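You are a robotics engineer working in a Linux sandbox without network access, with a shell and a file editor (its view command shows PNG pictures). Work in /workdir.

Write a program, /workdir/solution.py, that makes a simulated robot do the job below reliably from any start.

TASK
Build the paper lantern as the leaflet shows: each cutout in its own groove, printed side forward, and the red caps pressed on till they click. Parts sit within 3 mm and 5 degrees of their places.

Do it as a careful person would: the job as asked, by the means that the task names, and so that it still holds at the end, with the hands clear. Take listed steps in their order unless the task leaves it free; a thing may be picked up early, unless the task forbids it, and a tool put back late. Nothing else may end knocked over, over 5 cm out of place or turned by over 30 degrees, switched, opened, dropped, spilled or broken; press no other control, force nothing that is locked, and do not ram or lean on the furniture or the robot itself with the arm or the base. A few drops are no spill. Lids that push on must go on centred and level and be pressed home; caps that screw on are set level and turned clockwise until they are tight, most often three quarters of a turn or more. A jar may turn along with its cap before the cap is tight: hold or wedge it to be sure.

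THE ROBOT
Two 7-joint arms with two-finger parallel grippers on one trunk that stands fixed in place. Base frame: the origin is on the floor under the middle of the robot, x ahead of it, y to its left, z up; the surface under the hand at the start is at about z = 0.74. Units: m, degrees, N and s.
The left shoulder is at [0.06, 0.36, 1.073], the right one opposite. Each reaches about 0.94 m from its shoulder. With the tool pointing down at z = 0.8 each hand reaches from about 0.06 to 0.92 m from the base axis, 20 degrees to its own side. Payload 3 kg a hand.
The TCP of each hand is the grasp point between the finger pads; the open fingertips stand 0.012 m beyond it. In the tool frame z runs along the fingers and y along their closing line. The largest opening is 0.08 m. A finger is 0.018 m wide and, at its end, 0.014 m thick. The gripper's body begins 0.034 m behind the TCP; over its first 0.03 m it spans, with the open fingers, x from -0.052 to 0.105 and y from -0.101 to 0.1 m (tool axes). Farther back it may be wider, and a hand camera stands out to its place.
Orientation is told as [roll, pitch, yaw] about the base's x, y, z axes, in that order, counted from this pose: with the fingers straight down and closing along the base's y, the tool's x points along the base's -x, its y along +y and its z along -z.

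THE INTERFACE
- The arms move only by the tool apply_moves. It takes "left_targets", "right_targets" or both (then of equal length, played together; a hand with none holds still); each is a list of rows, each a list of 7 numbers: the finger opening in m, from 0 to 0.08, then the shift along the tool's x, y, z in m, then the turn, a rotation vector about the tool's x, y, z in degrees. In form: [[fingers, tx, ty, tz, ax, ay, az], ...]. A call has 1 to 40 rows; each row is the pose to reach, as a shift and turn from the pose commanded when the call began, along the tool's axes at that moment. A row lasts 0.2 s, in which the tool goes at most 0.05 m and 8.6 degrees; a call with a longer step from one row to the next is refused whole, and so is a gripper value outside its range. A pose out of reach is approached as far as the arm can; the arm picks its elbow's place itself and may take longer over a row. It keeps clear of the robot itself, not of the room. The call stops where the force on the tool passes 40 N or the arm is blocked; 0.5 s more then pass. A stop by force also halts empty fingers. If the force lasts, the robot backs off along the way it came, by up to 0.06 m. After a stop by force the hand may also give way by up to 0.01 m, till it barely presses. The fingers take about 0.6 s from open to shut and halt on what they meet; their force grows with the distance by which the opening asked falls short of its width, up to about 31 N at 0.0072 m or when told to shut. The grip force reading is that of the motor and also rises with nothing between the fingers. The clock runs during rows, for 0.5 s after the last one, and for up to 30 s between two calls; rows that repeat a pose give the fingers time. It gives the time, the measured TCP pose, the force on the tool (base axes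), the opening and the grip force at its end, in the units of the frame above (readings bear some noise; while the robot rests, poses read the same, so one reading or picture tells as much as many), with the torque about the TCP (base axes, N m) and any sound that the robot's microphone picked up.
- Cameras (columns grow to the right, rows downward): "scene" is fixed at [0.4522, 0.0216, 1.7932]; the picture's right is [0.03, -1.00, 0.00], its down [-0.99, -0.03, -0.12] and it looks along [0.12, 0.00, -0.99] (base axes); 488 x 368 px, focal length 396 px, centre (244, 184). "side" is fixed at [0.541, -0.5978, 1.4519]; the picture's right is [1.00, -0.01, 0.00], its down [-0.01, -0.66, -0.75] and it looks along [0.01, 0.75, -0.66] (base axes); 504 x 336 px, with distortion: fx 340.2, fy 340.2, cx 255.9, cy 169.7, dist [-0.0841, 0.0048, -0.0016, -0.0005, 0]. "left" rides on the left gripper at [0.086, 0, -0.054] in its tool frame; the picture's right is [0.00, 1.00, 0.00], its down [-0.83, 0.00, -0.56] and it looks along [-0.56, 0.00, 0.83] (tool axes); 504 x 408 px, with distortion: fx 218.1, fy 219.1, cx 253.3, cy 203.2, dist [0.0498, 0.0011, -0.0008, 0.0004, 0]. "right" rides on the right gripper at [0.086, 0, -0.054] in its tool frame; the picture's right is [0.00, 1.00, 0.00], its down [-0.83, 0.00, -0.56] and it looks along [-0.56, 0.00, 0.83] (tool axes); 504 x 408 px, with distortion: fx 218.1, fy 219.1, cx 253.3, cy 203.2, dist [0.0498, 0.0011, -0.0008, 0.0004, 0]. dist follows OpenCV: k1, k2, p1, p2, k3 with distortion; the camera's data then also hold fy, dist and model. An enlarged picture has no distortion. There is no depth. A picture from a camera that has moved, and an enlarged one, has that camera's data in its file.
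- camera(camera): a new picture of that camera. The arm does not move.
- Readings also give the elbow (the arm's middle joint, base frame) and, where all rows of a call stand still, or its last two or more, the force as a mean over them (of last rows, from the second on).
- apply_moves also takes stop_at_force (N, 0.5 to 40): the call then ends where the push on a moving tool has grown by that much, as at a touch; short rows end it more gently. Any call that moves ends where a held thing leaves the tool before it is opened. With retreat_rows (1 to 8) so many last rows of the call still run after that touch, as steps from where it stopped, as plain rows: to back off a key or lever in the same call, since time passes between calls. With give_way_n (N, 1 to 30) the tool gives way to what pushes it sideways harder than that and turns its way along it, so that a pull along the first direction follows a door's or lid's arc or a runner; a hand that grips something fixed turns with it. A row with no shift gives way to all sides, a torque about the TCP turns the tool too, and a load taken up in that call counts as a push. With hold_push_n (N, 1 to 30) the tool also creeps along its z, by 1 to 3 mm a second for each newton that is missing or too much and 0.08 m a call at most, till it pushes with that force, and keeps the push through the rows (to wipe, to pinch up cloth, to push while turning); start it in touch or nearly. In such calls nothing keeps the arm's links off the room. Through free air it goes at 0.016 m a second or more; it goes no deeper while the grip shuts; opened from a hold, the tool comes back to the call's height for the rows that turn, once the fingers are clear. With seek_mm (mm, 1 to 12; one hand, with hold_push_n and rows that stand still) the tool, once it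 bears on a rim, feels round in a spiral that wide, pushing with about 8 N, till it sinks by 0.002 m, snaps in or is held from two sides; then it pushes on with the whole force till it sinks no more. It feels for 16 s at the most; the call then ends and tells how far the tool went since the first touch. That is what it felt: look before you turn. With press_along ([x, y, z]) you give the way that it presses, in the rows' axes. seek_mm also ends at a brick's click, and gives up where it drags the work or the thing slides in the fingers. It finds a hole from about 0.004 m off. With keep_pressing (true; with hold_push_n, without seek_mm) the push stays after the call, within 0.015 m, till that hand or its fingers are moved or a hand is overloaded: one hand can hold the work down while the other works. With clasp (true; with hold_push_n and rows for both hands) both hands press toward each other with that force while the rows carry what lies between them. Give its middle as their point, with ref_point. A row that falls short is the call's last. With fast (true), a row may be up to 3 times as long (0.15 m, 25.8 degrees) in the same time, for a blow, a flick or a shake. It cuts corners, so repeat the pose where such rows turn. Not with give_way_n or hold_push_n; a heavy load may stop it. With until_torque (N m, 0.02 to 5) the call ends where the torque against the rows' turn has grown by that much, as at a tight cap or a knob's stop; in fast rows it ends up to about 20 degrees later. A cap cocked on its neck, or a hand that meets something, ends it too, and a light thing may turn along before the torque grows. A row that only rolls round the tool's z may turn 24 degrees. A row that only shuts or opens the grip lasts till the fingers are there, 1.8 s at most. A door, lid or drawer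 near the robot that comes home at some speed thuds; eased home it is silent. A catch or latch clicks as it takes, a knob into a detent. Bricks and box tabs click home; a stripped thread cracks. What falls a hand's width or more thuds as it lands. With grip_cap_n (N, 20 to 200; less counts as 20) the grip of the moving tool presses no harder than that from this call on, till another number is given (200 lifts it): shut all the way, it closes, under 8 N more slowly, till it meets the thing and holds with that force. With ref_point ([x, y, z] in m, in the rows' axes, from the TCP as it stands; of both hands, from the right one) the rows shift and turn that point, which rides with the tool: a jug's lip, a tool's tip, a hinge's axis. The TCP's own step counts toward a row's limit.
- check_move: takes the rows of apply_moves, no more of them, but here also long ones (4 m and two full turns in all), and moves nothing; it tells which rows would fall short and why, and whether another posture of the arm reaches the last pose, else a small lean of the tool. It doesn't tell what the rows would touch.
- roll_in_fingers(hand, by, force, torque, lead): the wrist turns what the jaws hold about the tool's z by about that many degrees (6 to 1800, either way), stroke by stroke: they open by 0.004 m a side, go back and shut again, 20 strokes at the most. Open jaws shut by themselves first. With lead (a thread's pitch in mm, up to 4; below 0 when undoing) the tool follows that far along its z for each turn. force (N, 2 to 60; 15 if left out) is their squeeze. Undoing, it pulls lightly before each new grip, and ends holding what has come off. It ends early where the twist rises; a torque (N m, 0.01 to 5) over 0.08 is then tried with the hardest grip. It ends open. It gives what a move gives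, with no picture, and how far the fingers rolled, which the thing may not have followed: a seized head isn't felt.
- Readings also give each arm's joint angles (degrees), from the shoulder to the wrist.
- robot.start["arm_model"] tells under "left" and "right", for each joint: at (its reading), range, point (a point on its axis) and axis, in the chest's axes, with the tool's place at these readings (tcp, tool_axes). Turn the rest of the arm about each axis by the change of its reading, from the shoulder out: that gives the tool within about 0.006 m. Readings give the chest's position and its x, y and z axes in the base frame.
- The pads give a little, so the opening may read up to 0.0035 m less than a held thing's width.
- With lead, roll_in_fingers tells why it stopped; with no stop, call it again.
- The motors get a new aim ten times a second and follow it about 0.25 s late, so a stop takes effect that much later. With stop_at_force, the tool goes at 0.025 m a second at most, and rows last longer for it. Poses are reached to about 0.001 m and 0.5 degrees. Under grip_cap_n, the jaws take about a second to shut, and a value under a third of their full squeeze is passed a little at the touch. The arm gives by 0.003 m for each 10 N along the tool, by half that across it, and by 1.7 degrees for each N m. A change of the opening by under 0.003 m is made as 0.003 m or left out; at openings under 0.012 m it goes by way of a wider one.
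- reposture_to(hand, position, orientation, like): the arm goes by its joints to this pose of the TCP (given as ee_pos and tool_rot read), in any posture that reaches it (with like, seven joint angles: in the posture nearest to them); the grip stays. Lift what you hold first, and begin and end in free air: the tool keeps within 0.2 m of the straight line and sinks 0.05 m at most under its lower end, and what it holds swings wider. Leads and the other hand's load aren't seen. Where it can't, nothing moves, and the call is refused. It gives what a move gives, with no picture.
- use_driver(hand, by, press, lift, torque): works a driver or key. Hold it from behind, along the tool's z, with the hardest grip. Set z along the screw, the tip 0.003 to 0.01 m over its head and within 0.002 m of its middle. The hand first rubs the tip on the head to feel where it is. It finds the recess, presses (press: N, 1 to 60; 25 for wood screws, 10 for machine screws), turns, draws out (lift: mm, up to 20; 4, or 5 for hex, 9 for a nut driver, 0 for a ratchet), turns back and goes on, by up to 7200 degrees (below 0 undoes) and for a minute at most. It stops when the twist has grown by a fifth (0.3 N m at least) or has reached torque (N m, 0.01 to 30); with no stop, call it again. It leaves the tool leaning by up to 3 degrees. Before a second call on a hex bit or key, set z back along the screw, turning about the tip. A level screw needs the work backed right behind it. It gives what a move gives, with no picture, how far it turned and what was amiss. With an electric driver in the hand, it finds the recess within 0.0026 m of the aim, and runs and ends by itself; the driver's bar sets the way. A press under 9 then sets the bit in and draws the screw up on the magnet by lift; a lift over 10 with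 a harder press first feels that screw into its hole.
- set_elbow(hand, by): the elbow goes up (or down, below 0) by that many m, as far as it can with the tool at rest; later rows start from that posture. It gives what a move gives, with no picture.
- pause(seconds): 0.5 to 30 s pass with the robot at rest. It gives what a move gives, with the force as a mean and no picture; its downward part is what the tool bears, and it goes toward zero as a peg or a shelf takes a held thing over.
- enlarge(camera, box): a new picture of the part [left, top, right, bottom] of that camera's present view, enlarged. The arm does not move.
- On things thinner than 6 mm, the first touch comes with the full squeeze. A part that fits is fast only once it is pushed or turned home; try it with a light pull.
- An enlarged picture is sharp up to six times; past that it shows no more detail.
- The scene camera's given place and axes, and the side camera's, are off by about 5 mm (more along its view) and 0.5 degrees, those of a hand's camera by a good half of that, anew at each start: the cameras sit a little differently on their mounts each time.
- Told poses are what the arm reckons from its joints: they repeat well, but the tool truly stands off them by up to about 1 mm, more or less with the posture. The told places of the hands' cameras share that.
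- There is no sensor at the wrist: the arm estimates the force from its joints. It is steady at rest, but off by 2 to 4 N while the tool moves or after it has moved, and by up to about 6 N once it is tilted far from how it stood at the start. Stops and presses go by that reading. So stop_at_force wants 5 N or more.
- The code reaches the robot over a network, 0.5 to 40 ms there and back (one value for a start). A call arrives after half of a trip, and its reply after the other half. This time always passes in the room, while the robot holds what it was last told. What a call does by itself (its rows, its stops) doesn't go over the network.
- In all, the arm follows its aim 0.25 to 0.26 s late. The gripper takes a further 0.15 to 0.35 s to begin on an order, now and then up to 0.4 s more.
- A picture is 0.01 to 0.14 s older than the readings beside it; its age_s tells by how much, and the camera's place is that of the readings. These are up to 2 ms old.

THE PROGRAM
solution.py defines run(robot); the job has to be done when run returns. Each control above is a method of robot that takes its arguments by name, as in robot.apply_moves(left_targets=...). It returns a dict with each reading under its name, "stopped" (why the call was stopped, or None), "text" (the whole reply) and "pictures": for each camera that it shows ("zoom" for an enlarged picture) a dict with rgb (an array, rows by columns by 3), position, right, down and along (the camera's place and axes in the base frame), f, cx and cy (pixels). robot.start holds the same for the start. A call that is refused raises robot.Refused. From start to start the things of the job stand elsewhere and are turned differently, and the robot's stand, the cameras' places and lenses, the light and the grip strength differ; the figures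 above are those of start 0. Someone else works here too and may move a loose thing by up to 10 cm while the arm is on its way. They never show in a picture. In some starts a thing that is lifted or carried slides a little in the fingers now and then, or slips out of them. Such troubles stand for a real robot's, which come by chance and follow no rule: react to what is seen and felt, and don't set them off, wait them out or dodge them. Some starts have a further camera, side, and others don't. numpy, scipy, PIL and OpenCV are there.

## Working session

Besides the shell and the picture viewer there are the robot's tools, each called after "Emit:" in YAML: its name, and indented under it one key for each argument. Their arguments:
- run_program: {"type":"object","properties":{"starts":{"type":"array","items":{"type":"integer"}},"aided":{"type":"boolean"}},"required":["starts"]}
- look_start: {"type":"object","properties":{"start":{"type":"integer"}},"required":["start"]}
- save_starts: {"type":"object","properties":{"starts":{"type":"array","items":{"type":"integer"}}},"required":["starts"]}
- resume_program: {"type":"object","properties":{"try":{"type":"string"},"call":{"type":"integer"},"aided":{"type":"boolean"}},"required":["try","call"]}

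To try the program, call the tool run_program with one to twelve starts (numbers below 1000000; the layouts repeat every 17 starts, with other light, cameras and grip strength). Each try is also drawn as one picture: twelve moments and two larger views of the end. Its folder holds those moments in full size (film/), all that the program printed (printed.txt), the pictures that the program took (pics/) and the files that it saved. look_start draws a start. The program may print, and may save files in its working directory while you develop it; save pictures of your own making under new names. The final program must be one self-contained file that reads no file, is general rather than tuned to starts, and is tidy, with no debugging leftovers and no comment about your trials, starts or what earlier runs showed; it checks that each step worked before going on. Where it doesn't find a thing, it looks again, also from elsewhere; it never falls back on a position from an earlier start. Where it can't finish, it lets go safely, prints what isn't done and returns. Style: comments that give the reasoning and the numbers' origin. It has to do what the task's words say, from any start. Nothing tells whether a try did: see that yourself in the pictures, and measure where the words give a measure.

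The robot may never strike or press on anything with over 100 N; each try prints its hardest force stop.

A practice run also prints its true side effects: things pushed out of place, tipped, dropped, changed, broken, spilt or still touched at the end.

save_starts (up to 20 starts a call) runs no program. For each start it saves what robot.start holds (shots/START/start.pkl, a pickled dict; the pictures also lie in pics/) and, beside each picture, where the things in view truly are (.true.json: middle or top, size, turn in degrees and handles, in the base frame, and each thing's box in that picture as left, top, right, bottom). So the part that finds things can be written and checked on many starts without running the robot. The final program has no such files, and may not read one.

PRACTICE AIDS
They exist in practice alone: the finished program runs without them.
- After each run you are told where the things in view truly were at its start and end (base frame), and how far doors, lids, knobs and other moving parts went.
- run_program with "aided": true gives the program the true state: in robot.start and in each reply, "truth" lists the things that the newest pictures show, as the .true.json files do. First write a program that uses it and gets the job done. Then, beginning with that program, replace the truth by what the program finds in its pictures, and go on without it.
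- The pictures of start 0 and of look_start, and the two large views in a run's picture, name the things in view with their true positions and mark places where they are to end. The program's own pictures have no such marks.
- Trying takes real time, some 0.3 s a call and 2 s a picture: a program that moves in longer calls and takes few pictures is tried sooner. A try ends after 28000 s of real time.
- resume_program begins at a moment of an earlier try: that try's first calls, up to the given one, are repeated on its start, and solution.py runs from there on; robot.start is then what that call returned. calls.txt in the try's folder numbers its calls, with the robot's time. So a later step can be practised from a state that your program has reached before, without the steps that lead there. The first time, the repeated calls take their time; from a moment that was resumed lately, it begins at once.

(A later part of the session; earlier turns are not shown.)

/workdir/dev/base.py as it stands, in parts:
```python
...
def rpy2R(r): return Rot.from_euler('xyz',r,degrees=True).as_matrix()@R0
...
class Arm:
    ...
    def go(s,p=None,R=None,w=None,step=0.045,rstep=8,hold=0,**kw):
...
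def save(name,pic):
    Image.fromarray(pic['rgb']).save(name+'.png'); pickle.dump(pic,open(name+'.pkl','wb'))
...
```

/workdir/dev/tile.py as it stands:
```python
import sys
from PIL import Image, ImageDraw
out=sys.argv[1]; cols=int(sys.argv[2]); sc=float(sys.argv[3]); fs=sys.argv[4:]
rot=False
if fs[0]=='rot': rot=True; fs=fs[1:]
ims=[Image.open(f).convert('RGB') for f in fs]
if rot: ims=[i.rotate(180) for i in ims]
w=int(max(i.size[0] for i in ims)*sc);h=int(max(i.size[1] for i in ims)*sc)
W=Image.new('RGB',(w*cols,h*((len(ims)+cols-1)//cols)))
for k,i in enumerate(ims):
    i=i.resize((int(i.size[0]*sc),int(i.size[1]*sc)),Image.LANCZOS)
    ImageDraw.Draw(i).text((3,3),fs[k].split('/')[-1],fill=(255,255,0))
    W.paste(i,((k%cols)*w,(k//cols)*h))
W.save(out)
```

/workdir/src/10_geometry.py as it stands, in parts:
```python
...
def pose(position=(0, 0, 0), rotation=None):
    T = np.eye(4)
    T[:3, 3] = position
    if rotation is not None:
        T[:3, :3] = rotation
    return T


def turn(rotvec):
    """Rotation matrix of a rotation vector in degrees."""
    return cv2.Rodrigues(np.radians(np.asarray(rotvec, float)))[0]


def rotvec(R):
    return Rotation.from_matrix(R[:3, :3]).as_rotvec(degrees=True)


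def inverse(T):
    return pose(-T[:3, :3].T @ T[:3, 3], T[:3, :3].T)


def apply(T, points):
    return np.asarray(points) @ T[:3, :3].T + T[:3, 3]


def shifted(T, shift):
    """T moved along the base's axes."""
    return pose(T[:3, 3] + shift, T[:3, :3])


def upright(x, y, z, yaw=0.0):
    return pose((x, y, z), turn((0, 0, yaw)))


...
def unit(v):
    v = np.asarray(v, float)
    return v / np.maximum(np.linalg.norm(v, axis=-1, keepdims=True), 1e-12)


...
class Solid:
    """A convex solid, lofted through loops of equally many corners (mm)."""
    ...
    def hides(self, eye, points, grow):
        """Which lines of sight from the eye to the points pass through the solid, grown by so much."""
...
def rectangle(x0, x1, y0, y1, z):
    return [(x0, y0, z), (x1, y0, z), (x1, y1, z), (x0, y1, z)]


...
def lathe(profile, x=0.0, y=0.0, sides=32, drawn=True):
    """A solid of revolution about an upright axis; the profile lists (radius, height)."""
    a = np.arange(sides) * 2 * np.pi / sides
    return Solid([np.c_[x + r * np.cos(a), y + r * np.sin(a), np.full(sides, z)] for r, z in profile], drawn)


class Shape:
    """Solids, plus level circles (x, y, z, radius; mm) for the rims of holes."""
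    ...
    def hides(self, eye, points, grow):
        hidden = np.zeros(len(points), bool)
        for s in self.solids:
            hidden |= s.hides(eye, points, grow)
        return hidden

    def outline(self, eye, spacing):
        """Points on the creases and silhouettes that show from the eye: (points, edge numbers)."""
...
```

```bash
cd /workdir/src; cat > 20_parts.py <<'E'

# ----------------------------------------------------------------------------------------------
# The kit and the hand. All sizes (mm) were measured in enlarged pictures from several sides
# ----------------------------------------------------------------------------------------------

# The frame's own axes: origin under the middle between the pins, x along the cards, y to the back.
FLOOR, WALL_TOP, PIN_TOP = 8.0, 114.0, 134.0
PIN_X, RING_X, RING_Y, GROOVE_PITCH = 83.0, 43.0, 89.0, 15.0


def frame_shape(d):
    solids = [box(-d['bx'], d['bx'], d['by0'], d['by1'], 0, d['floor'])]
    for s in (-1, 1):
        solids.append(box(s * d['wi'], s * d['wo'], -d['wy'], d['wy'], d['floor'], d['top']))
        solids.append(lathe([(d['pr'], d['top']), (d['pr'], d['pz']), (d['pr2'], 134)], s * d['px'], sides=16))
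        for k in range(8):
            y = (k - 3.5) * d['pitch']
            y0, y1 = max(y - d['rw'], -d['wy']), min(y + d['rw'], d['wy'])
            c0, c1 = (d['ch'] if k else 0), (d['ch'] if k < 7 else 0)
            x0, x1 = s * d['ri'], s * d['wi']
            solids.append(Solid([rectangle(x0, x1, y0, y1, d['floor']), rectangle(x0, x1, y0, y1, d['chz']),
                                 rectangle(x0, x1, y0 + c0, y1 - c1, d['rtop'])]))
    circles = [(s * d['rx'], d['ry'], d['rz'], r) for s in (-1, 1) for r in (d['r0'], d['r1'])]
    return Shape(solids, circles)
E
cat > 30_vision.py <<'E'

# ----------------------------------------------------------------------------------------------
# Pictures, and fitting shapes to their edges
# ----------------------------------------------------------------------------------------------

# Where a hand's camera is told to sit (tool axes); its x is the picture's right, its z the view.
MOUNT = pose((0.086, 0.0, -0.05405), turn((0, -34.22, 0)) @ turn((0, 0, 90)))


class Body:
    """A shape with a pose: in the base frame, or in the tool frame of the hand that holds it.

    `slack` says how far a fit may move it from `prior`: three shifts (mm) and three turns
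    (degrees) along its own axes."""

    def __init__(self, shape, T, slack=None, hand=None, name=""):
        self.shape, self.T, self.hand, self.name = shape, T, hand, name
        self.prior, self.slack = T, slack
        self.support = self.seen = 0.0

    def loosen(self, slack, T=None):
        self.T = self.prior = self.T if T is None else T
        self.slack = slack
        return self

    def nudge(self, step):
        self.T = self.T @ pose(step[:3], turn(np.degrees(step[3:])))


class View:
    """An undistorted picture with its camera. For a hand's camera, `mount` is a Body in the tool frame."""

    def __init__(self, picture, mount=None, blockers=()):
        self.rgb = np.asarray(picture["rgb"])[..., :3]
        self.smooth = cv2.GaussianBlur(self.rgb.astype(np.float32), (0, 0), 0.7)
        self.f, self.centre = float(picture["f"]), np.array([picture["cx"], picture["cy"]], float)
        self.size = np.array(self.rgb.shape[1::-1])
        axes = np.column_stack([picture[k] for k in ("right", "down", "along")])
        told = pose(picture["position"], Rotation.from_matrix(axes).as_matrix())
        self.mount, self.blockers = mount, list(blockers)
        # The told pose of the tool is a Body too, so that a fit can allow for its small errors.
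        self.carrier = Body(None, told @ inverse(MOUNT) if mount else told)

    @property
    def camera(self):
        return self.carrier.T @ self.mount.T if self.mount else self.carrier.T

    def place(self, body):
        """A body's pose in the base frame when the picture was taken."""
        return self.carrier.T @ body.T if body.hand else body.T

    def project(self, points):
        """Pixels and depths of points in the base frame."""
        local = apply(inverse(self.camera), points)
        depth = np.maximum(local[..., 2], 1e-3)
        return local[..., :2] / depth[..., None] * self.f + self.centre, depth

    def on_level(self, pixels, z):
        """Where the lines of sight through these pixels meet the level z."""
        flat = (np.asarray(pixels, float) - self.centre) / self.f
        rays = np.concatenate([flat, np.ones_like(flat[..., :1])], -1) @ self.camera[:3, :3].T
        eye = self.camera[:3, 3]
        return eye + rays * ((z - eye[2]) / np.minimum(rays[..., 2], -1e-3))[..., None]

    def inside(self, pixels, margin=3):
        return np.all((pixels > margin) & (pixels < self.size - 1 - margin), -1)

    def visible(self, points, others=(), grow=1.0 * MM):
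        """Which points lie in the picture and behind neither the hand nor the other bodies."""
        shown = self.inside(self.project(points)[0])
        for body in [*self.blockers, *others]:
            into = inverse(self.place(body))
            shown[shown] = ~body.shape.hides(apply(into, self.camera[:3, 3]), apply(into, points[shown]), grow)
        return shown


def sample(image, pixels):
    """Bilinear look-up at an array of (column, row)."""
    flat = pixels.reshape(-1, 2).astype(np.float32)
    count = len(flat)
    flat = np.resize(flat, (count // 1024 + 1, 1024, 2))
    values = cv2.remap(image, flat, None, cv2.INTER_LINEAR, borderMode=cv2.BORDER_REPLICATE)
    return values.reshape((-1,) + image.shape[2:])[:count].reshape(pixels.shape[:-1] + image.shape[2:])


class Outline:
    """The points on a body's edges that a view should show, and where it does show edges near them."""

    def __init__(self, view, body, others, spacing_px=7.0, grow=1.0 * MM):
        self.view, self.body = view, body
        T, shape = view.place(body), body.shape
        points, edge = shape.outline(apply(inverse(T), view.camera[:3, 3]), spacing_px / view.f)
        shown = view.visible(apply(T, points), [b for b in others if b is not body], grow)
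        self.points, self.edge = points[shown], edge[shown]
        self.tangents = unit(shape.b[self.edge] - shape.a[self.edge])

    def in_picture(self):
        T = self.view.place(self.body)
        pixels, depth = self.view.project(apply(T, self.points))
        ahead = self.view.project(apply(T, self.points + 1e-4 * self.tangents))[0]
        along = unit(ahead - pixels)
        return pixels, depth, along, along[:, ::-1] * (1, -1)

    def measure(self, reach):
        """Look across each point, up to `reach` (m; 2.5 px at least), for a step in colour."""
        pixels, depth, along, self.normals = self.in_picture()
        span = np.clip(reach * self.view.f / depth, 2.5, 40)
        steps = np.arange(-np.ceil(span.max()) - 2, np.ceil(span.max()) + 2.1, 0.5)
        grid = pixels[:, None] + steps[:, None] * self.normals[:, None]
        profile = sum(sample(self.view.smooth, grid + k * along[:, None]) for k in (-2, -1, 0, 1, 2)) / 5
        slope = np.linalg.norm(profile[:, 2:] - profile[:, :-2], axis=2)    # levels per pixel
        left, mid, right, steps = slope[:, :-2], slope[:, 1:-1], slope[:, 2:], steps[2:-2]
        peak = (mid >= left) & (mid > right) & (np.abs(steps) <= span[:, None])
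        merit = peak * np.sqrt(np.minimum(mid, 40)) * np.exp(-0.7 * (steps / span[:, None]) ** 2)
        i, j = np.arange(len(pixels)), merit.argmax(1)
        bend = np.minimum(left[i, j] - 2 * mid[i, j] + right[i, j], -1e-6)
        offset = steps[j] + 0.25 * np.clip((left[i, j] - right[i, j]) / bend, -1, 1)
        self.found = pixels + offset[:, None] * self.normals
        # Grain alone gives slopes of up to about 2 levels a pixel; from 8 on an edge is beyond doubt.
        self.quality = np.clip((mid[i, j] - 2) / 6, 0, 1) * peak[i, j]
        # Points on one edge share their errors, so a long edge counts as no more than four.
        self.share = np.minimum(1, 4 / np.bincount(self.edge)[self.edge])

    def residuals(self):
        """Distances (m) from the edges found, their noise, the points, and d(distance)/d(point)."""
        view = self.view
        points = apply(view.place(self.body), self.points)
        pixels, depth = view.project(points)
        slant = np.sum(self.normals * (pixels - view.centre), 1) / view.f
        gradient = np.c_[self.normals, -slant] @ view.camera[:3, :3].T
        scale = depth / view.f
        noise = np.hypot(0.4 * scale, 0.12 * MM)    # 0.4 px in the picture, 0.12 mm in the shapes
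        return np.sum(self.normals * (pixels - self.found), 1) * scale, noise, points, gradient


def solve(outlines, free, reach):
    """One robust Gauss-Newton step on the poses of the free bodies."""
    column = {id(b): slice(6 * i, 6 * i + 6) for i, b in enumerate(free)}
    H, g = np.zeros((6 * len(free),) * 2), np.zeros(6 * len(free))
    for body in free:
        slack = np.r_[np.array(body.slack[:3]) * MM, np.radians(body.slack[3:])]
        off = inverse(body.prior) @ body.T
        H[column[id(body)], column[id(body)]] += np.diag(slack ** -2)
        g[column[id(body)]] += np.r_[off[:3, 3], np.radians(rotvec(off))] / slack ** 2
    for o in outlines:
        r, noise, points, gradient = o.residuals()
        movers = [(o.body, o.view.place(o.body), 1), (o.view.mount, o.view.camera, -1)]
        if not o.body.hand:
            movers.append((o.view.carrier, o.view.carrier.T, -1))
        J = np.zeros((len(r), len(g)))
        for body, T, sign in movers:
            if id(body) in column:
                J[:, column[id(body)]] = sign * np.c_[gradient @ T[:3, :3],
                                                      np.cross(points - T[:3, 3], gradient) @ T[:3, :3]]
        weight = o.quality * o.share / noise ** 2 / (1 + (r / np.maximum(2 * noise, reach / 2)) ** 2) ** 2
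        H += J.T @ (J * weight[:, None])
        g += J.T @ (weight * r)
    step = -np.linalg.solve(H, g)
    for body in free:
        body.nudge(step[column[id(body)]])


def fit(views, bodies, others=(), reaches=(4, 2, 1, 0.5), also_free=()):
    """Move the bodies onto the edges in the views, looking ever less far (mm).

    Each body's `support` is then the part of its visible outline that lies on an edge."""
    free = [b for b in [*bodies, *also_free] if b.slack is not None]
    outlines = []
    for reach in np.array(reaches) * MM:
        outlines = [Outline(v, b, [*bodies, *others], grow=min(reach, 1.5 * MM)) for v in views for b in bodies]
        outlines = [o for o in outlines if len(o.points)]
        for o in outlines:
            o.measure(reach)
        for _ in range(3):
            solve(outlines, free, reach)
    for body in bodies:
        hits = [np.zeros(0)]
        for o in outlines:
            if o.body is body:
                r, noise = o.residuals()[:2]
                hits.append((np.abs(r) < 2.5 * noise) & (o.quality > 0.15))
        hits = np.concatenate(hits)
        body.seen, body.support = len(hits), hits.sum() / max(len(hits), 1)
    return outlines
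E
cd /workdir; cat dev/base.py > solution.py; cat >> solution.py <<'E'
def look(A,robot,P,d,yaw,tilt,name,half,w=None):
    R=rpy2R([0,34.22-tilt,yaw]); al=R@[-.5624,0,.8269]; cam=np.array(P)-d*al; p=cam-R@[.086,0,-.054]
    if abs(yaw-A.yaw)>170: A.go(R=rpy2R([0,10,(yaw+A.yaw)/2]))
    A.yaw=yaw
    o=A.go(p,R,hold=4,w=w)
    if o['stopped'] or 'out of reach' in o['text']: print(name,o['text'])
    hv=half*408/504
    o=robot.enlarge(camera=A.h,box=[int(253-half),int(203-hv),int(253+half),int(203+hv)]); save(name,o['pictures']['zoom'])
def zb(robot,h,b,name):
    o=robot.enlarge(camera=h,box=b); save(name,o['pictures']['zoom'])
def run(robot):
    L=Arm(robot,'left'); Rr=Arm(robot,'right'); L.yaw=Rr.yaw=0
    T={}
    for t in robot.start['truth']: T.setdefault(t['name'],[]).append(t)
    pickle.dump(T,open('truth.pkl','wb'))
    Rr.go([0.35,-0.42,1.12])
    for A,sg in ((L,1),(Rr,-1)):
        h=A.h; F=np.array(T['lantern frame'][0]['centre'])
        for i,(yaw,tilt,d) in enumerate([(0,15,.30),(0,45,.28),(-60,35,.28),(-120 if sg>0 else -65,30,.28),(60 if sg>0 else 120,30,.28),(-sg*80,10,.24)]):
            look(A,robot,F+[0,0,.02],d,yaw,tilt,f'{h}_frame{i}',125)
        for w in (0.0,0.02,0.08):
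            A.go([0.4,sg*.3,1.05],rpy2R([0,0,0]),w=w,hold=8); A.yaw=0
            zb(robot,h,[130,210,376,408],f'{h}_fing{int(w*1000)}')
            if w==0: zb(robot,h,[193,245,313,342],f'{h}_fing0z')
            if w==.08: zb(robot,h,[95,255,195,336],f'{h}_fing80a');zb(robot,h,[312,255,412,336],f'{h}_fing80b')
        if sg>0:
            P=np.array(T['roof frame'][0]['centre'])
            for i,(yaw,tilt) in enumerate([(0,10),(-60,40),(30,50)]): look(A,robot,P,.24,yaw,tilt,f'{h}_roof{i}',115)
            P=np.array([t for t in T['card stand'] if t['size'][1]>.14][0]['centre'])+[0,0,.04]
            for i,(yaw,tilt) in enumerate([(0,25),(-80,35),(50,40),(0,60)]): look(A,robot,P,.27,yaw,tilt,f'{h}_stand{i}',110)
        else:
            for i,(yaw,tilt) in enumerate([(0,20),(60,40),(-30,50)]):
                look(A,robot,T['battery tealight'][0]['centre'],.17,yaw,tilt,f'{h}_tea{i}',42)
            for i,(yaw,tilt) in enumerate([(0,20),(60,40),(-30,50)]):
                look(A,robot,T['pin cap'][0]['centre'],.17,yaw,tilt,f'{h}_cap{i}',42)
            P=np.array([t for t in T['card stand'] if t['size'][1]<.14][0]['centre'])+[0,0,.04]
            A.go(A.p+[0,0,.15])
            for i,(yaw,tilt) in enumerate([(0,25),(80,35),(130,35)]): look(A,robot,P,.27,yaw,tilt,f'{h}_stand{i}',110)
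        A.go(A.p+[0,0,.1]); A.go([0.35,sg*0.42,1.12],rpy2R([0,0,0]))
E
```

```text
(no output)
```

Emit:
run_program:
  starts: [3,20]
  aided: true

```text
start 3: the program ran to its end; ended at 128 s after 82 calls; force stops 1, the hardest at 40 N; side effects: none; picture: runs/006_start3/film.png
truly, at the start (base frame, m): lantern frame middle [0.594, 0.042, 0.815], turned -90.0 degrees; gate cutout middle [0.735, -0.2, 0.806], turned -90.0 degrees; fir cutout middle [0.695, 0.24, 0.806], turned -90.0 degrees; village cutout middle [0.775, -0.2, 0.806], turned -90.0 degrees; forest cutout middle [0.775, 0.24, 0.806], turned -90.0 degrees; mountain cutout middle [0.695, -0.2, 0.806], turned -90.0 degrees; star cutout middle [0.737, 0.24, 0.806], turned -90.0 degrees; diffuser sheet middle [0.815, 0.24, 0.806], turned -90.0 degrees; roof frame middle [0.537, 0.258, 0.763], turned 62.0 degrees; battery tealight middle [0.558, -0.145, 0.767], turned -134.0 degrees; battery tealight middle [0.539, -0.208, 0.767], turned 62.0 degrees; pin cap middle [0.61, -0.213, 0.758], turned 1.0 degrees; pin cap middle [0.653, -0.292, 0.758], turned -139.0 degrees; card stand middle [0.755, 0.24, 0.764], turned -90.0 degrees; project board middle [0.69, 0.02, 0.744], turned -90.0 degrees; card stand middle [0.735, -0.2, 0.764], turned -90.0 degrees
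truly, at the end (base frame, m): lantern frame middle [0.594, 0.042, 0.815], turned -89.0 degrees; gate cutout middle [0.735, -0.2, 0.806], turned -90.0 degrees; fir cutout middle [0.695, 0.24, 0.806], turned -90.0 degrees; village cutout middle [0.775, -0.2, 0.806], turned -90.0 degrees; forest cutout middle [0.775, 0.24, 0.806], turned -90.0 degrees; mountain cutout middle [0.695, -0.2, 0.806], turned -90.0 degrees; star cutout middle [0.737, 0.24, 0.806], turned -90.0 degrees; diffuser sheet middle [0.815, 0.24, 0.806], turned -90.0 degrees; roof frame middle [0.537, 0.258, 0.763], turned 62.0 degrees; battery tealight middle [0.558, -0.145, 0.767], turned -134.0 degrees; battery tealight middle [0.539, -0.208, 0.767], turned 62.0 degrees; pin cap middle [0.61, -0.213, 0.758], turned 1.0 degrees; pin cap middle [0.653, -0.292, 0.758], turned -139.0 degrees
right_cap0 time_s: 104.9
left_ee_pos: [0.3503, 0.4204, 1.1202]
left_tool_rot: [-0.1, -0.2, -0.3]
left_force: [0.3, -1.5, -1.1]
left_moment: [-0.07, -0.25, -0.12]
left_width: 0.08
left_grasp_force: 0.1
left_joint angles: [-2.1, -49.5, -7.7, 153.4, -5.9, 75.8, -6.0]
left_elbow: [-0.1281, 0.3638, 1.3401]
right_ee_pos: [0.5385, -0.1362, 0.8487]
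right_tool_rot: [-0.4, -13.0, -26.5]
right_force: [-0.6, -0.4, 1.6]
right_moment: [0.09, 0.11, 0.1]
right_width: 0.08
right_grasp_force: 0.1
right_joint angles: [27.0, 17.2, -2.0, 135.6, -27.5, 21.6, 76.8]
right_elbow: [0.215, -0.2841, 1.35]
right joints allow a turn about the tool's z of: [100.0, -310.0]
chest position: [0.0, 0.0001, 1.0731]
chest axes: [[1.0, 0.0, 0.0001], [0.0, 1.0, -0.0001], [-0.0001, 0.0001, 1.0]]
stops so far: 1, the hardest at 40 N
stopped in row 2 (right hand): the force on the tool passed its limit at 40 N (the readings are from after the stop); the commanded pose is now the measured one

start 20: the program ran to its end; ended at 129 s after 82 calls; force stops 0; side effects: none; picture: runs/006_start20/film.png
truly, at the start (base frame, m): lantern frame middle [0.594, 0.042, 0.815], turned -90.0 degrees; gate cutout middle [0.735, -0.2, 0.806], turned -90.0 degrees; fir cutout middle [0.695, 0.24, 0.806], turned -90.0 degrees; village cutout middle [0.775, -0.2, 0.806], turned -90.0 degrees; forest cutout middle [0.775, 0.24, 0.806], turned -90.0 degrees; mountain cutout middle [0.695, -0.2, 0.806], turned -90.0 degrees; star cutout middle [0.737, 0.24, 0.806], turned -90.0 degrees; diffuser sheet middle [0.815, 0.24, 0.806], turned -90.0 degrees; roof frame middle [0.537, 0.258, 0.763], turned 62.0 degrees; battery tealight middle [0.558, -0.145, 0.767], turned -134.0 degrees; battery tealight middle [0.539, -0.208, 0.767], turned 62.0 degrees; pin cap middle [0.61, -0.213, 0.758], turned 1.0 degrees; pin cap middle [0.653, -0.292, 0.758], turned -139.0 degrees; card stand middle [0.755, 0.24, 0.764], turned -90.0 degrees; card stand middle [0.735, -0.2, 0.764], turned -90.0 degrees; project board middle [0.69, 0.02, 0.744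], turned -90.0 degrees
truly, at the end (base frame, m): lantern frame middle [0.594, 0.042, 0.815], turned -89.0 degrees; gate cutout middle [0.735, -0.2, 0.806], turned -90.0 degrees; fir cutout middle [0.695, 0.24, 0.806], turned -90.0 degrees; village cutout middle [0.775, -0.2, 0.806], turned -90.0 degrees; forest cutout middle [0.775, 0.24, 0.806], turned -90.0 degrees; mountain cutout middle [0.695, -0.2, 0.806], turned -90.0 degrees; star cutout middle [0.737, 0.24, 0.806], turned -90.0 degrees; diffuser sheet middle [0.815, 0.24, 0.806], turned -90.0 degrees; roof frame middle [0.537, 0.258, 0.763], turned 62.0 degrees; battery tealight middle [0.558, -0.145, 0.767], turned -134.0 degrees; battery tealight middle [0.539, -0.208, 0.767], turned 62.0 degrees; pin cap middle [0.61, -0.213, 0.758], turned 1.0 degrees; pin cap middle [0.653, -0.292, 0.758], turned -139.0 degrees
```

```bash
cd /workdir; cat >> src/30_vision.py <<'E'


def edge_scores(view, body, shifts, blur_px):
    """How well the body's outline lies on edges after each of many small shifts (base frame)."""
    outline = Outline(view, body, (), spacing_px=12.0)
    if len(outline.points) < 10:
        return np.zeros(len(shifts))
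    normals = outline.in_picture()[3]
    pixels = view.project(apply(view.place(body), outline.points) + shifts[:, None])[0]
    xx, xy, yy = np.moveaxis(sample(view.edge_tensor(blur_px), pixels), -1, 0)
    nx, ny = normals.T
    across = xx * nx * nx + 2 * xy * nx * ny + yy * ny * ny
    # An edge across the outline counts for it, an edge along it (clutter) against it.
    return ((1.5 * across - 0.5 * (xx + yy)) * view.inside(pixels)).mean(1)
E
python3 - <<'E'
import re
p='/workdir/src/30_vision.py'; s=open(p).read()
s=s.replace('''    def inside(self, pixels, margin=3):''','''    def edge_tensor(self, blur_px):
        """Direction and (saturated) strength of the colour edges, spread over so many pixels."""
        if blur_px not in self.tensors:
            gx, gy = (cv2.Sobel(self.smooth, cv2.CV_32F, *d) / 8 for d in ((1, 0), (0, 1)))
            tensor = np.dstack([(gx * gx).sum(2), (gx * gy).sum(2), (gy * gy).sum(2)])
            tensor /= tensor[..., :1] + tensor[..., 2:] + 10.0 ** 2
            self.tensors[blur_px] = cv2.GaussianBlur(tensor, (0, 0), blur_px)
        return self.tensors[blur_px]

    def inside(self, pixels, margin=3):''').replace("self.mount, self.blockers = mount, list(blockers)","self.mount, self.blockers, self.tensors = mount, list(blockers), {}")
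open(p,'w').write(s)
E
cat > dev/lib.py <<'E'
import glob,pickle,sys,os
for f in sorted(glob.glob('/workdir/src/[0-9]*.py')): exec(compile(open(f).read(),f,'exec'))
from PIL import Image
np.set_printoptions(precision=2,suppress=True,linewidth=160)
def load(f): return pickle.load(open(f,'rb'))
def overlay(view,outlines,scale=2,label=''):
    im=cv2.resize(np.ascontiguousarray(view.rgb),None,fx=scale,fy=scale,interpolation=cv2.INTER_CUBIC)
    for o in outlines:
        if o.view is not view: continue
        px=o.in_picture()[0]
        if hasattr(o,'found'): r,n=o.residuals()[:2]; ok=(np.abs(r)<2.5*n)&(o.quality>.15)
        else: ok=np.ones(len(px),bool)
        for p,k in zip(px,ok): cv2.circle(im,tuple(int(v) for v in ((p+.5)*scale-.5)*16),16,(0,255,0) if k else (255,0,255),-1,cv2.LINE_AA,4)
    cv2.putText(im,label,(4,14),0,.5,(255,255,0),1)
    return im
def sheet(ims,cols,out):
    h=max(i.shape[0] for i in ims);w=max(i.shape[1] for i in ims)
    W=np.zeros((h*((len(ims)+cols-1)//cols),w*cols,3),np.uint8)
    for k,i in enumerate(ims): W[k//cols*h:k//cols*h+i.shape[0],k%cols*w:k%cols*w+i.shape[1]]=i
    Image.fromarray(W).save(out)
def p6(T): return np.r_[T[:3,3]*1000,rotvec(T)]
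def fit_dims(make,d,keys,outlines,bodies,sig=0.5):
    """one GN step on dims, given measured outlines"""
    from scipy.optimize import least_squares
    os_=[o for o in outlines if o.body in bodies]
    sh=os_[0].body.shape
    ts=[np.sum((o.points-o.body.shape.a[o.edge])*o.tangents,1)/np.linalg.norm(o.body.shape.b[o.edge]-o.body.shape.a[o.edge],axis=1) for o in os_]
    def res(x):
        dd=dict(d); dd.update(zip(keys,x)); s=make(dd); R=[]
        for o,t in zip(os_,ts):
            keep=o.points; o.points=s.a[o.edge]+t[:,None]*(s.b[o.edge]-s.a[o.edge])
            r,n=o.residuals()[:2]; o.points=keep
            R.append(r/n*np.sqrt(o.quality*o.share))
        return np.r_[np.concatenate(R),(x-x0)/sig]
    x0=np.array([d[k] for k in keys],float)
    r=least_squares(res,x0,loss='cauchy',f_scale=1.5,max_nfev=4,diff_step=None)
    d.update(zip(keys,r.x))
    for b in bodies: b.shape=make(d)
E
cat > dev/ba_frame.py <<'E'
exec(open('/workdir/dev/lib.py').read())
d=dict(bx=93,by0=-57,by1=115,floor=8,wi=76,wo=90,wy=55,top=114,rtop=114,pr=3,pz=131,pr2=2,px=83,pitch=15,rw=6,ch=1.5,chz=111,ri=70,rx=43,ry=89,rz=13,r0=20,r1=23)
sets=[]
for run in ('006_start3','006_start20'):
  for h in ('left','right'):
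    m=Body(None,MOUNT,(3,3,3,.5,.5,.5))
    V=[View(load(f'/workdir/runs/{run}/{h}_frame{i}.pkl'),m) for i in range(6)]
    F=Body(frame_shape(d),upright(.594-.029,.042,.748,-90),(5,5,2,.2,.2,2))
    g=np.array([(x,y,0) for x in np.arange(-14,15,1.) for y in np.arange(-14,15,1.)])*MM
    for v in V:
        sc=edge_scores(v,F,g,1.5); sh=g[sc.argmax()]
        v.carrier.loosen((6,6,6,.05,.05,.05)); v.carrier.T=shifted(v.carrier.T,-sh)
    fit(V,[F],reaches=(2,1.5,1,1),also_free=[v.carrier for v in V])
    for v in V: v.carrier.slack=(.3,.3,.3,.05,.05,.05)
    o=fit(V,[F],reaches=(1,),also_free=[v.carrier for v in V]+[m])
    sets.append((V,F,m))
keys=[k for k in d if k not in('pitch','floor')]
for it in range(5):
    O=[]
    for V,F,m in sets: O+=fit(V,[F],reaches=(1,.6),also_free=[v.carrier for v in V]+[m])
    fit_dims(frame_shape,d,keys+(['pitch'] if it>2 else []),O,[s[1] for s in sets])
print({k:round(float(v),2) for k,v in d.items()})
for V,F,m in sets:
    O=fit(V,[F],reaches=(.5,),also_free=[v.carrier for v in V]+[m])
    print('F',p6(F.T),F.support,'mount',p6(inverse(MOUNT)@m.T))
    print(np.array([p6(inverse(v.carrier.prior)@v.carrier.T) for v in V]).std(0))
sheet([overlay(v,O,1.5) for v in V[:4]],2,'/workdir/v/a.png')
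E
time python3 dev/ba_frame.py
```

```text
{'bx': 92.85, 'by0': -56.31, 'by1': 115.1, 'floor': 8.0, 'wi': 76.11, 'wo': 89.7, 'wy': 54.95, 'top': 114.72, 'rtop': 114.83, 'pr': 2.88, 'pz': 129.16, 'pr2': 2.16, 'px': 82.73, 'pitch': 15.03, 'rw': 5.95, 'ch': 1.92, 'chz': 111.89, 'ri': 70.1, 'rx': 42.17, 'ry': 88.51, 'rz': 14.5, 'r0': 19.47, 'r1': 22.77}
F [565.38  40.22 750.3   -0.35  -0.12 -89.32] 0.8491657397107898 mount [ 0.67 -0.36  1.42  0.01 -0.22 -0.15]
[0.36 0.12 1.23 0.05 0.11 0.05]
F [565.06  41.66 750.45  -0.08   0.07 -89.49] 0.8785730113006869 mount [ 1.01 -0.72  0.77  0.12  0.26  0.07]
[0.19 0.22 1.4  0.03 0.1  0.04]
F [564.36  40.71 750.62  -0.27  -0.08 -89.23] 0.88587319243604 mount [-2.52 -0.95 -0.62  0.14 -0.29  0.13]
[0.22 0.28 1.32 0.03 0.1  0.05]
F [564.78  41.39 750.09  -0.05  -0.04 -89.51] 0.8340767172167708 mount [ 0.03 -2.19 -3.48  0.38  0.12  0.03]
[0.23 0.08 1.2  0.03 0.09 0.02]
real	0m13.550s
user	0m19.839s
sys	0m0.517s
```

View /workdir/v/a.png

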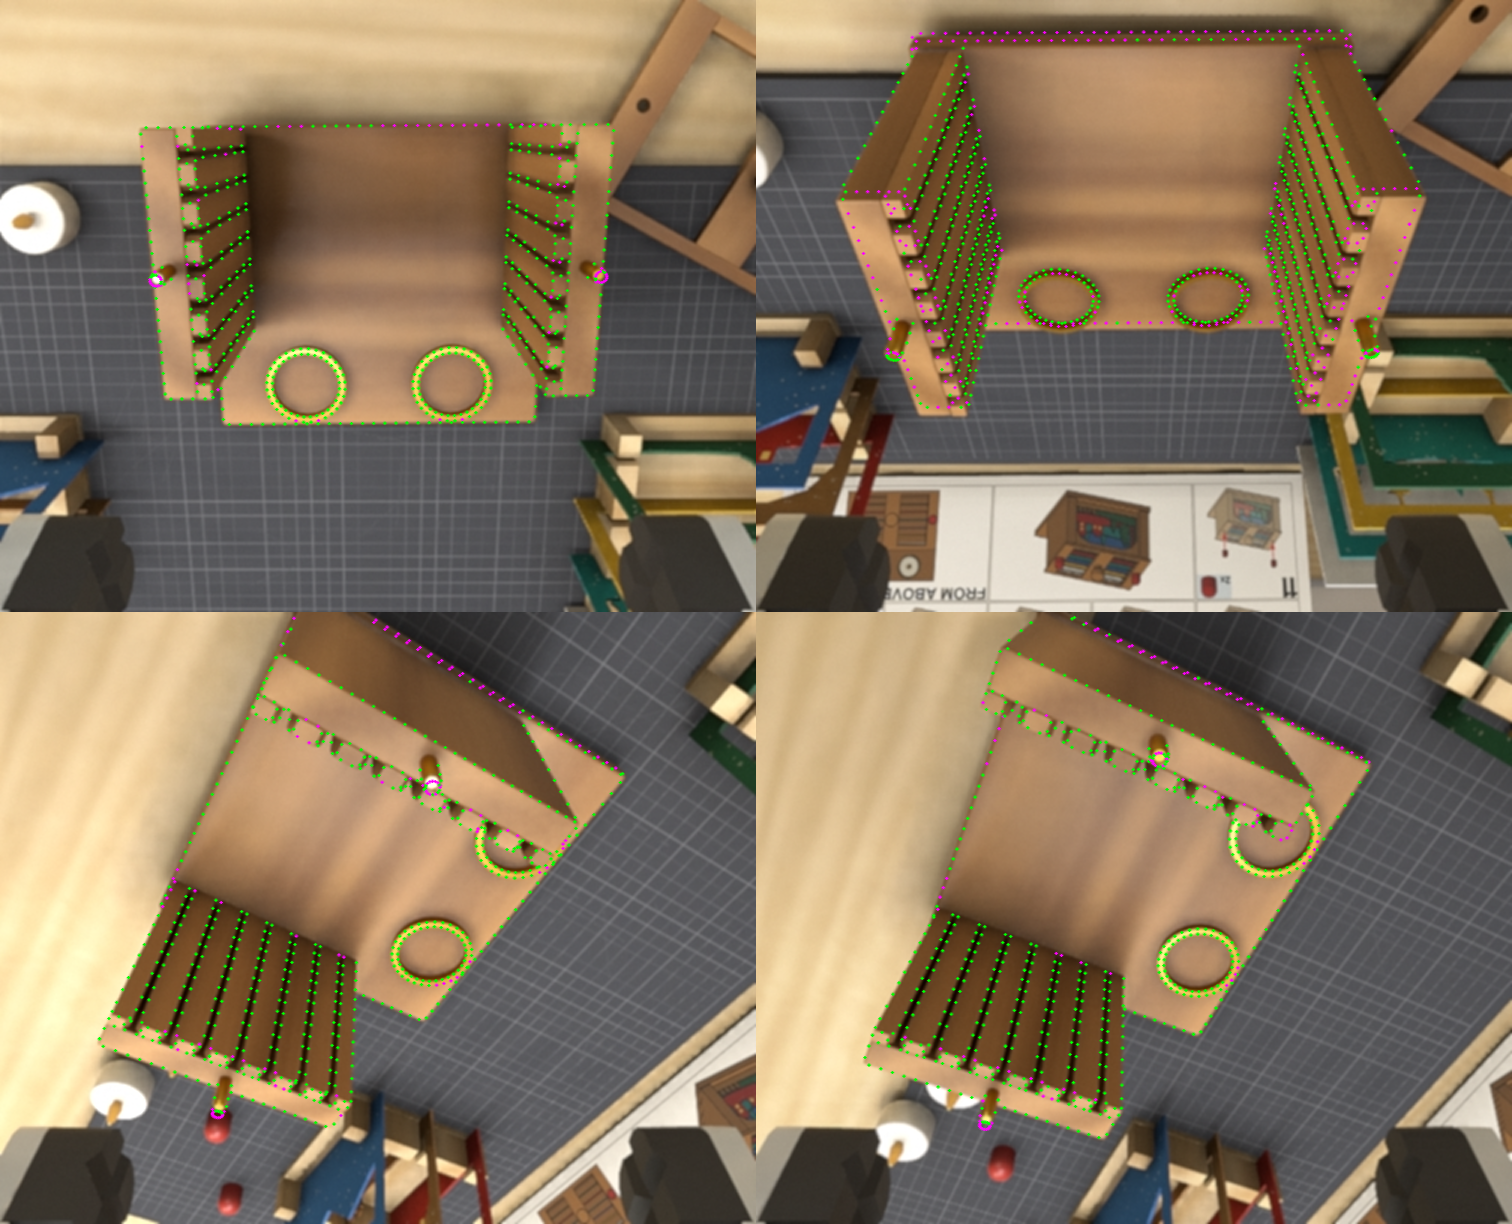

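```bash
cd /workdir; cat >> dev/lib.py <<'E'
def joint(make,d,keys,O,bodies,free,reach,sig=2.,iters=3):
    """joint GN on dims and poses; bodies: list using make(d) (or dict body->make)"""
    mk=(lambda b:make) if callable(make) else (lambda b:make[id(b)])
    ts={id(o):np.sum((o.points-o.body.shape.a[o.edge])*o.tangents,1)/np.linalg.norm(o.body.shape.b[o.edge]-o.body.shape.a[o.edge],axis=1) for o in O if o.body in bodies}
    def pts(o,s): return s.a[o.edge]+ts[id(o)][:,None]*(s.b[o.edge]-s.a[o.edge])
    for it in range(iters):
        n=6*len(free); N=n+len(keys); col={id(b):slice(6*i,6*i+6) for i,b in enumerate(free)}
        H=np.zeros((N,N)); g=np.zeros(N)
        for b in free:
            sl=np.r_[np.array(b.slack[:3])*MM,np.radians(b.slack[3:])]; off=inverse(b.prior)@b.T
            H[col[id(b)],col[id(b)]]+=np.diag(sl**-2); g[col[id(b)]]+=np.r_[off[:3,3],np.radians(rotvec(off))]/sl**2
        H[n:,n:]+=np.eye(len(keys))/sig**2
        cache={}
        def sh(b,k):
            key=(id(mk(b)),k)
            if key not in cache: cache[key]=mk(b)(d if k is None else {**d,k:d[k]+.01})
            return cache[key]
        for o in O:
            if o.body in bodies: o.points=pts(o,sh(o.body,None))
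            r,noise,P,G=o.residuals(); J=np.zeros((len(r),N))
            mv=[(o.body,o.view.place(o.body),1),(o.view.mount,o.view.camera,-1)]+([] if o.body.hand else [(o.view.carrier,o.view.carrier.T,-1)])
            for b,T,s in mv:
                if id(b) in col: J[:,col[id(b)]]=s*np.c_[G@T[:3,:3],np.cross(P-T[:3,3],G)@T[:3,:3]]
            if o.body in bodies:
                GL=G@o.view.place(o.body)[:3,:3]
                for i,k in enumerate(keys): J[:,n+i]=np.sum(GL*(pts(o,sh(o.body,k))-o.points),1)/.01
            w=o.quality*o.share/noise**2/(1+(r/np.maximum(2*noise,reach*MM/2))**2)**2
            H+=J.T@(J*w[:,None]); g+=J.T@(w*r)
        C=np.linalg.inv(H); st=-C@g
        for b in free: b.nudge(st[col[id(b)]])
        for i,k in enumerate(keys): d[k]+=st[n+i]
        for b in bodies: b.shape=mk(b)(d)
    return dict(zip(keys,np.sqrt(np.diag(C))[n:]))
def measure_all(V,B,reach,others=()):
    O=[Outline(v,b,[*B,*others]) for v in V for b in B]; O=[o for o in O if len(o.points)]
    for o in O: o.measure(reach*MM)
    return O
def showd(d,s): print(', '.join(f"{k}={d[k]:.2f}"+(f"({s[k]:.2f})" if k in s else '') for k in d))
E
python3 - <<'E'
s=open('/workdir/dev/ba_frame.py').read()
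a=s.index("keys=[k")
s=s[:a].replace("top=114,rtop=114","top=116,rtop=116").replace("chz=111","chz=113").replace("by0=-57,by1=115","by0=-58,by1=114").replace("rx=43,ry=89,rz=13,r0=20,r1=23","rx=42,ry=88,rz=14,r0=19.5,r1=23")+'''
# close views of start 0
m=Body(None,MOUNT,(3,3,3,.5,.5,.5))
V=[View(load(f'/workdir/runs/003_start0/{n}.pkl'),m) for n in 'top_z top0 top1 top2 top3 wall_z wall_z2 in_z in_z2 in_z3'.split()]
F=Body(frame_shape(d),upright(.642-.028,.12,.748,-90),(5,5,2,.2,.2,2))
g=np.array([(x,y,0) for x in np.arange(-9,9,.5) for y in np.arange(-5,5,.5)])*MM
for v in V:
    sc=edge_scores(v,F,g,2.5); sh=g[sc.argmax()]
    v.carrier.loosen((6,6,6,.05,.05,.05)); v.carrier.T=shifted(v.carrier.T,-sh)
fit(V,[F],reaches=(2,1.5,1,1),also_free=[v.carrier for v in V])
for v in V: v.carrier.slack=(.3,.3,.3,.05,.05,.05)
o=fit(V,[F],reaches=(1,),also_free=[v.carrier for v in V]+[m])
sets.append((V,F,m))
keys=[k for k in d]
for reach in (2,2,1.5,1,1,.6,.5):
    O=[];free=[]
    for V,F,m in sets: O+=measure_all(V,[F],reach); free+=[F,m]+[v.carrier for v in V]
    sg=joint(frame_shape,d,keys,O,[s[1] for s in sets],free,reach)
showd(d,sg)
for V,F,m in sets:
    O=fit(V,[F],reaches=(.5,),also_free=[v.carrier for v in V]+[m])
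    print('F',p6(F.T),F.support,'mount',p6(inverse(MOUNT)@m.T))
    print(np.array([p6(inverse(v.carrier.prior)@v.carrier.T) for v in V]).std(0))
sheet([overlay(V[i],O,1.3) for i in (0,1,5,6,7,8)],3,'/workdir/v/a.png')
'''
open('/workdir/dev/ba_frame.py','w').write(s)
E
time python3 dev/ba_frame.py
```

```text
bx=92.43(0.15), by0=-56.76(0.09), by1=114.44(0.18), floor=13.38(0.21), wi=75.78(0.11), wo=89.63(0.13), wy=54.82(0.08), top=118.81(0.04), rtop=118.91(0.03), pr=2.98(0.01), pz=131.28(0.08), pr2=1.80(0.01), px=82.97(0.12), pitch=14.99(0.02), rw=5.91(0.01), ch=1.95(0.01), chz=115.71(0.06), ri=70.01(0.10), rx=41.95(0.06), ry=87.94(0.13), rz=20.04(0.18), r0=19.40(0.03), r1=22.57(0.03)
F [565.44  40.84 747.19  -0.07   0.01 -89.49] 0.9440636745522883 mount [ 0.45 -0.49  1.8   0.04 -0.17  0.06]
[0.05 0.1  0.12 0.01 0.   0.02]
F [565.1   41.76 748.11  -0.01   0.05 -89.5 ] 0.9482872928176795 mount [ 1.13 -1.37  0.36 -0.07  0.24  0.1 ]
[0.02 0.15 0.13 0.01 0.02 0.01]
F [564.39  40.91 748.03  -0.17  -0.09 -89.27] 0.9459818463582024 mount [-2.61 -1.69 -0.84 -0.04 -0.27  0.18]
[0.08 0.25 0.17 0.03 0.01 0.03]
F [564.85  41.45 747.63   0.02  -0.08 -89.53] 0.9043285238623752 mount [ 0.18 -2.9  -3.77  0.18  0.1   0.08]
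[0.11 0.04 0.14 0.01 0.01 0.01]
F [614.98 120.43 746.86   0.11   0.07 -89.97] 0.9731096299701218 mount [-0.96 -2.31 -2.83  0.35  0.27 -0.29]
[0.16 0.07 0.13 0.02 0.03 0.01]
real	0m14.669s
user	0m21.762s
sys	0m0.398s
```

View /workdir/v/a.png

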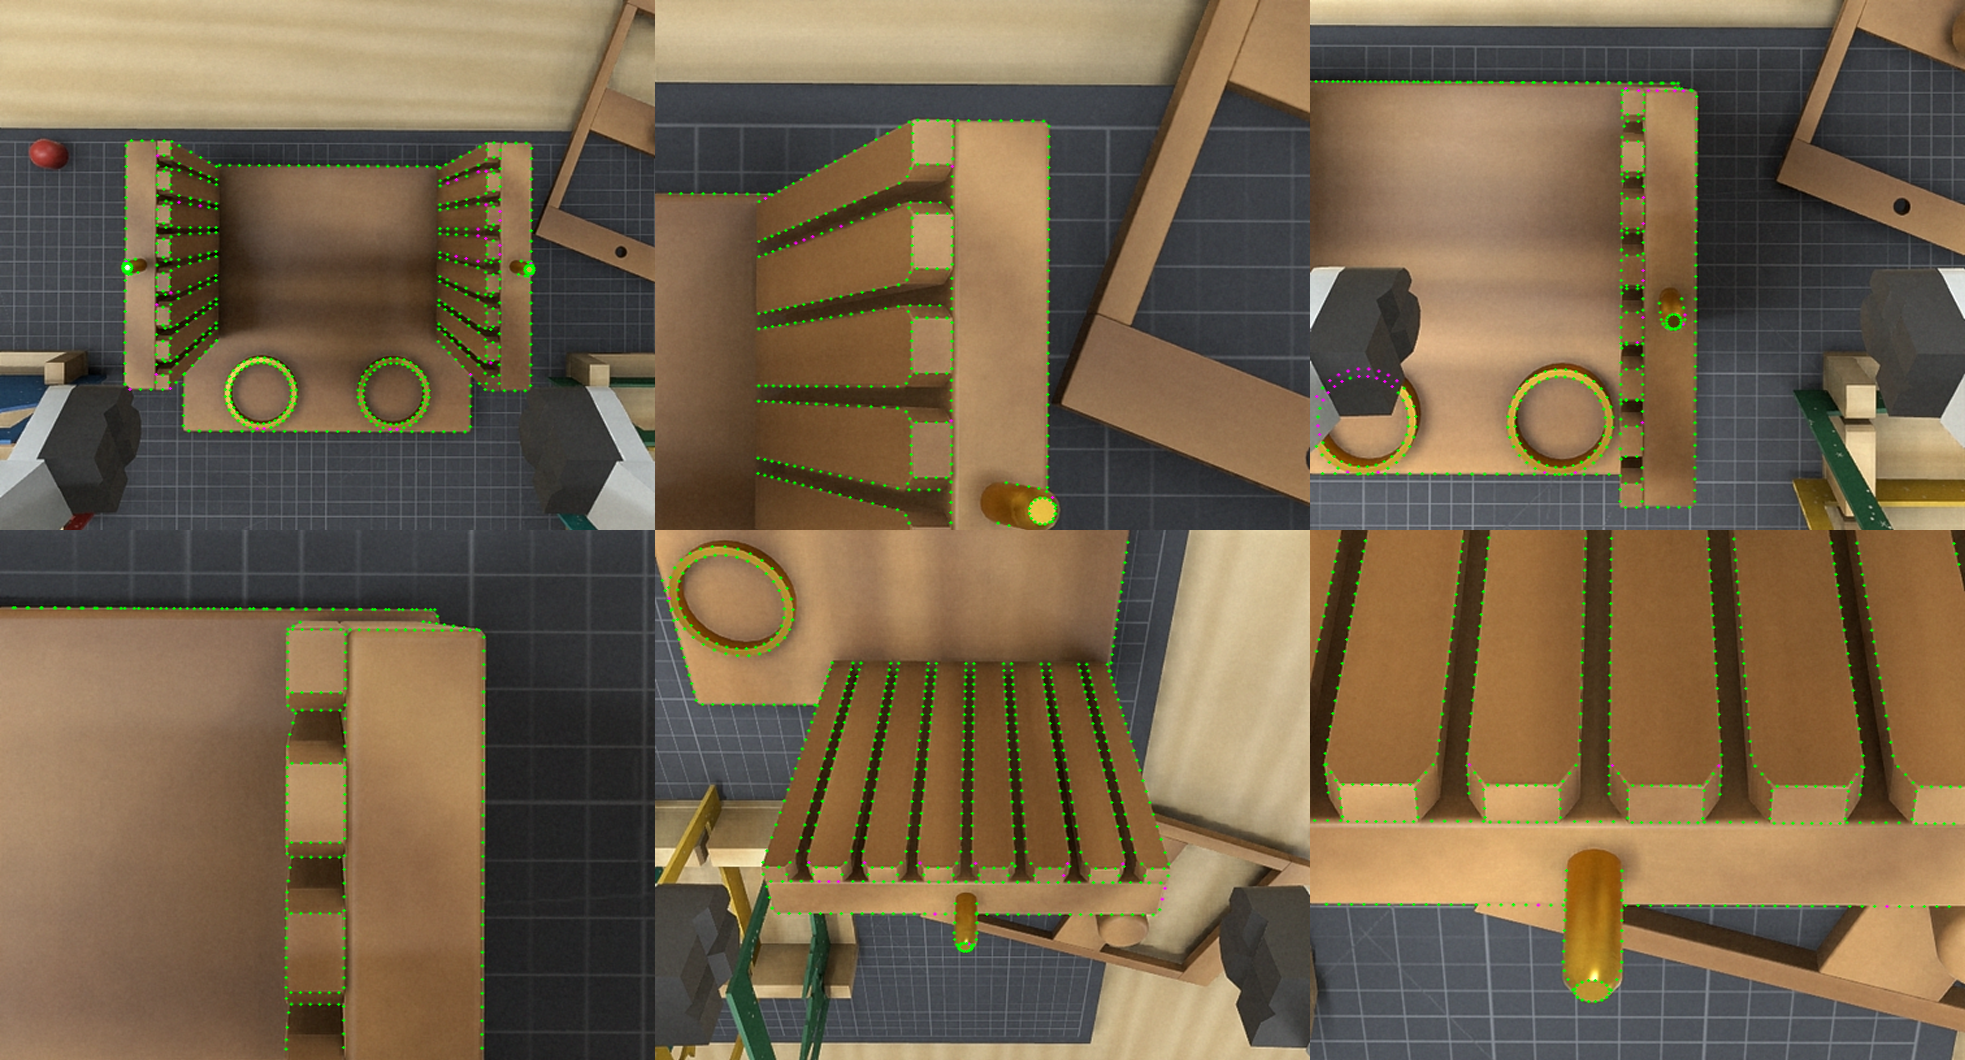

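```bash
cd /workdir; cat >> dev/ba_frame.py <<'E'
pickle.dump({k:s[2].T for k,s in zip([('006_start3','left'),('006_start3','right'),('006_start20','left'),('006_start20','right'),('003_start0','left')],sets)},open('/workdir/dev/mounts.pkl','wb'))
E
python3 dev/ba_frame.py >/dev/null; cd runs/006_start20; python3 ../../dev/tile.py ../../v/a.png 4 0.97 left_roof2.png left_stand{0,1,2}.png right_stand{1,2}.png right_tea1.png right_cap1.png left_fing0.png left_fing20.png left_fing80.png left_fing80a.png
```

```text
(no output)
```

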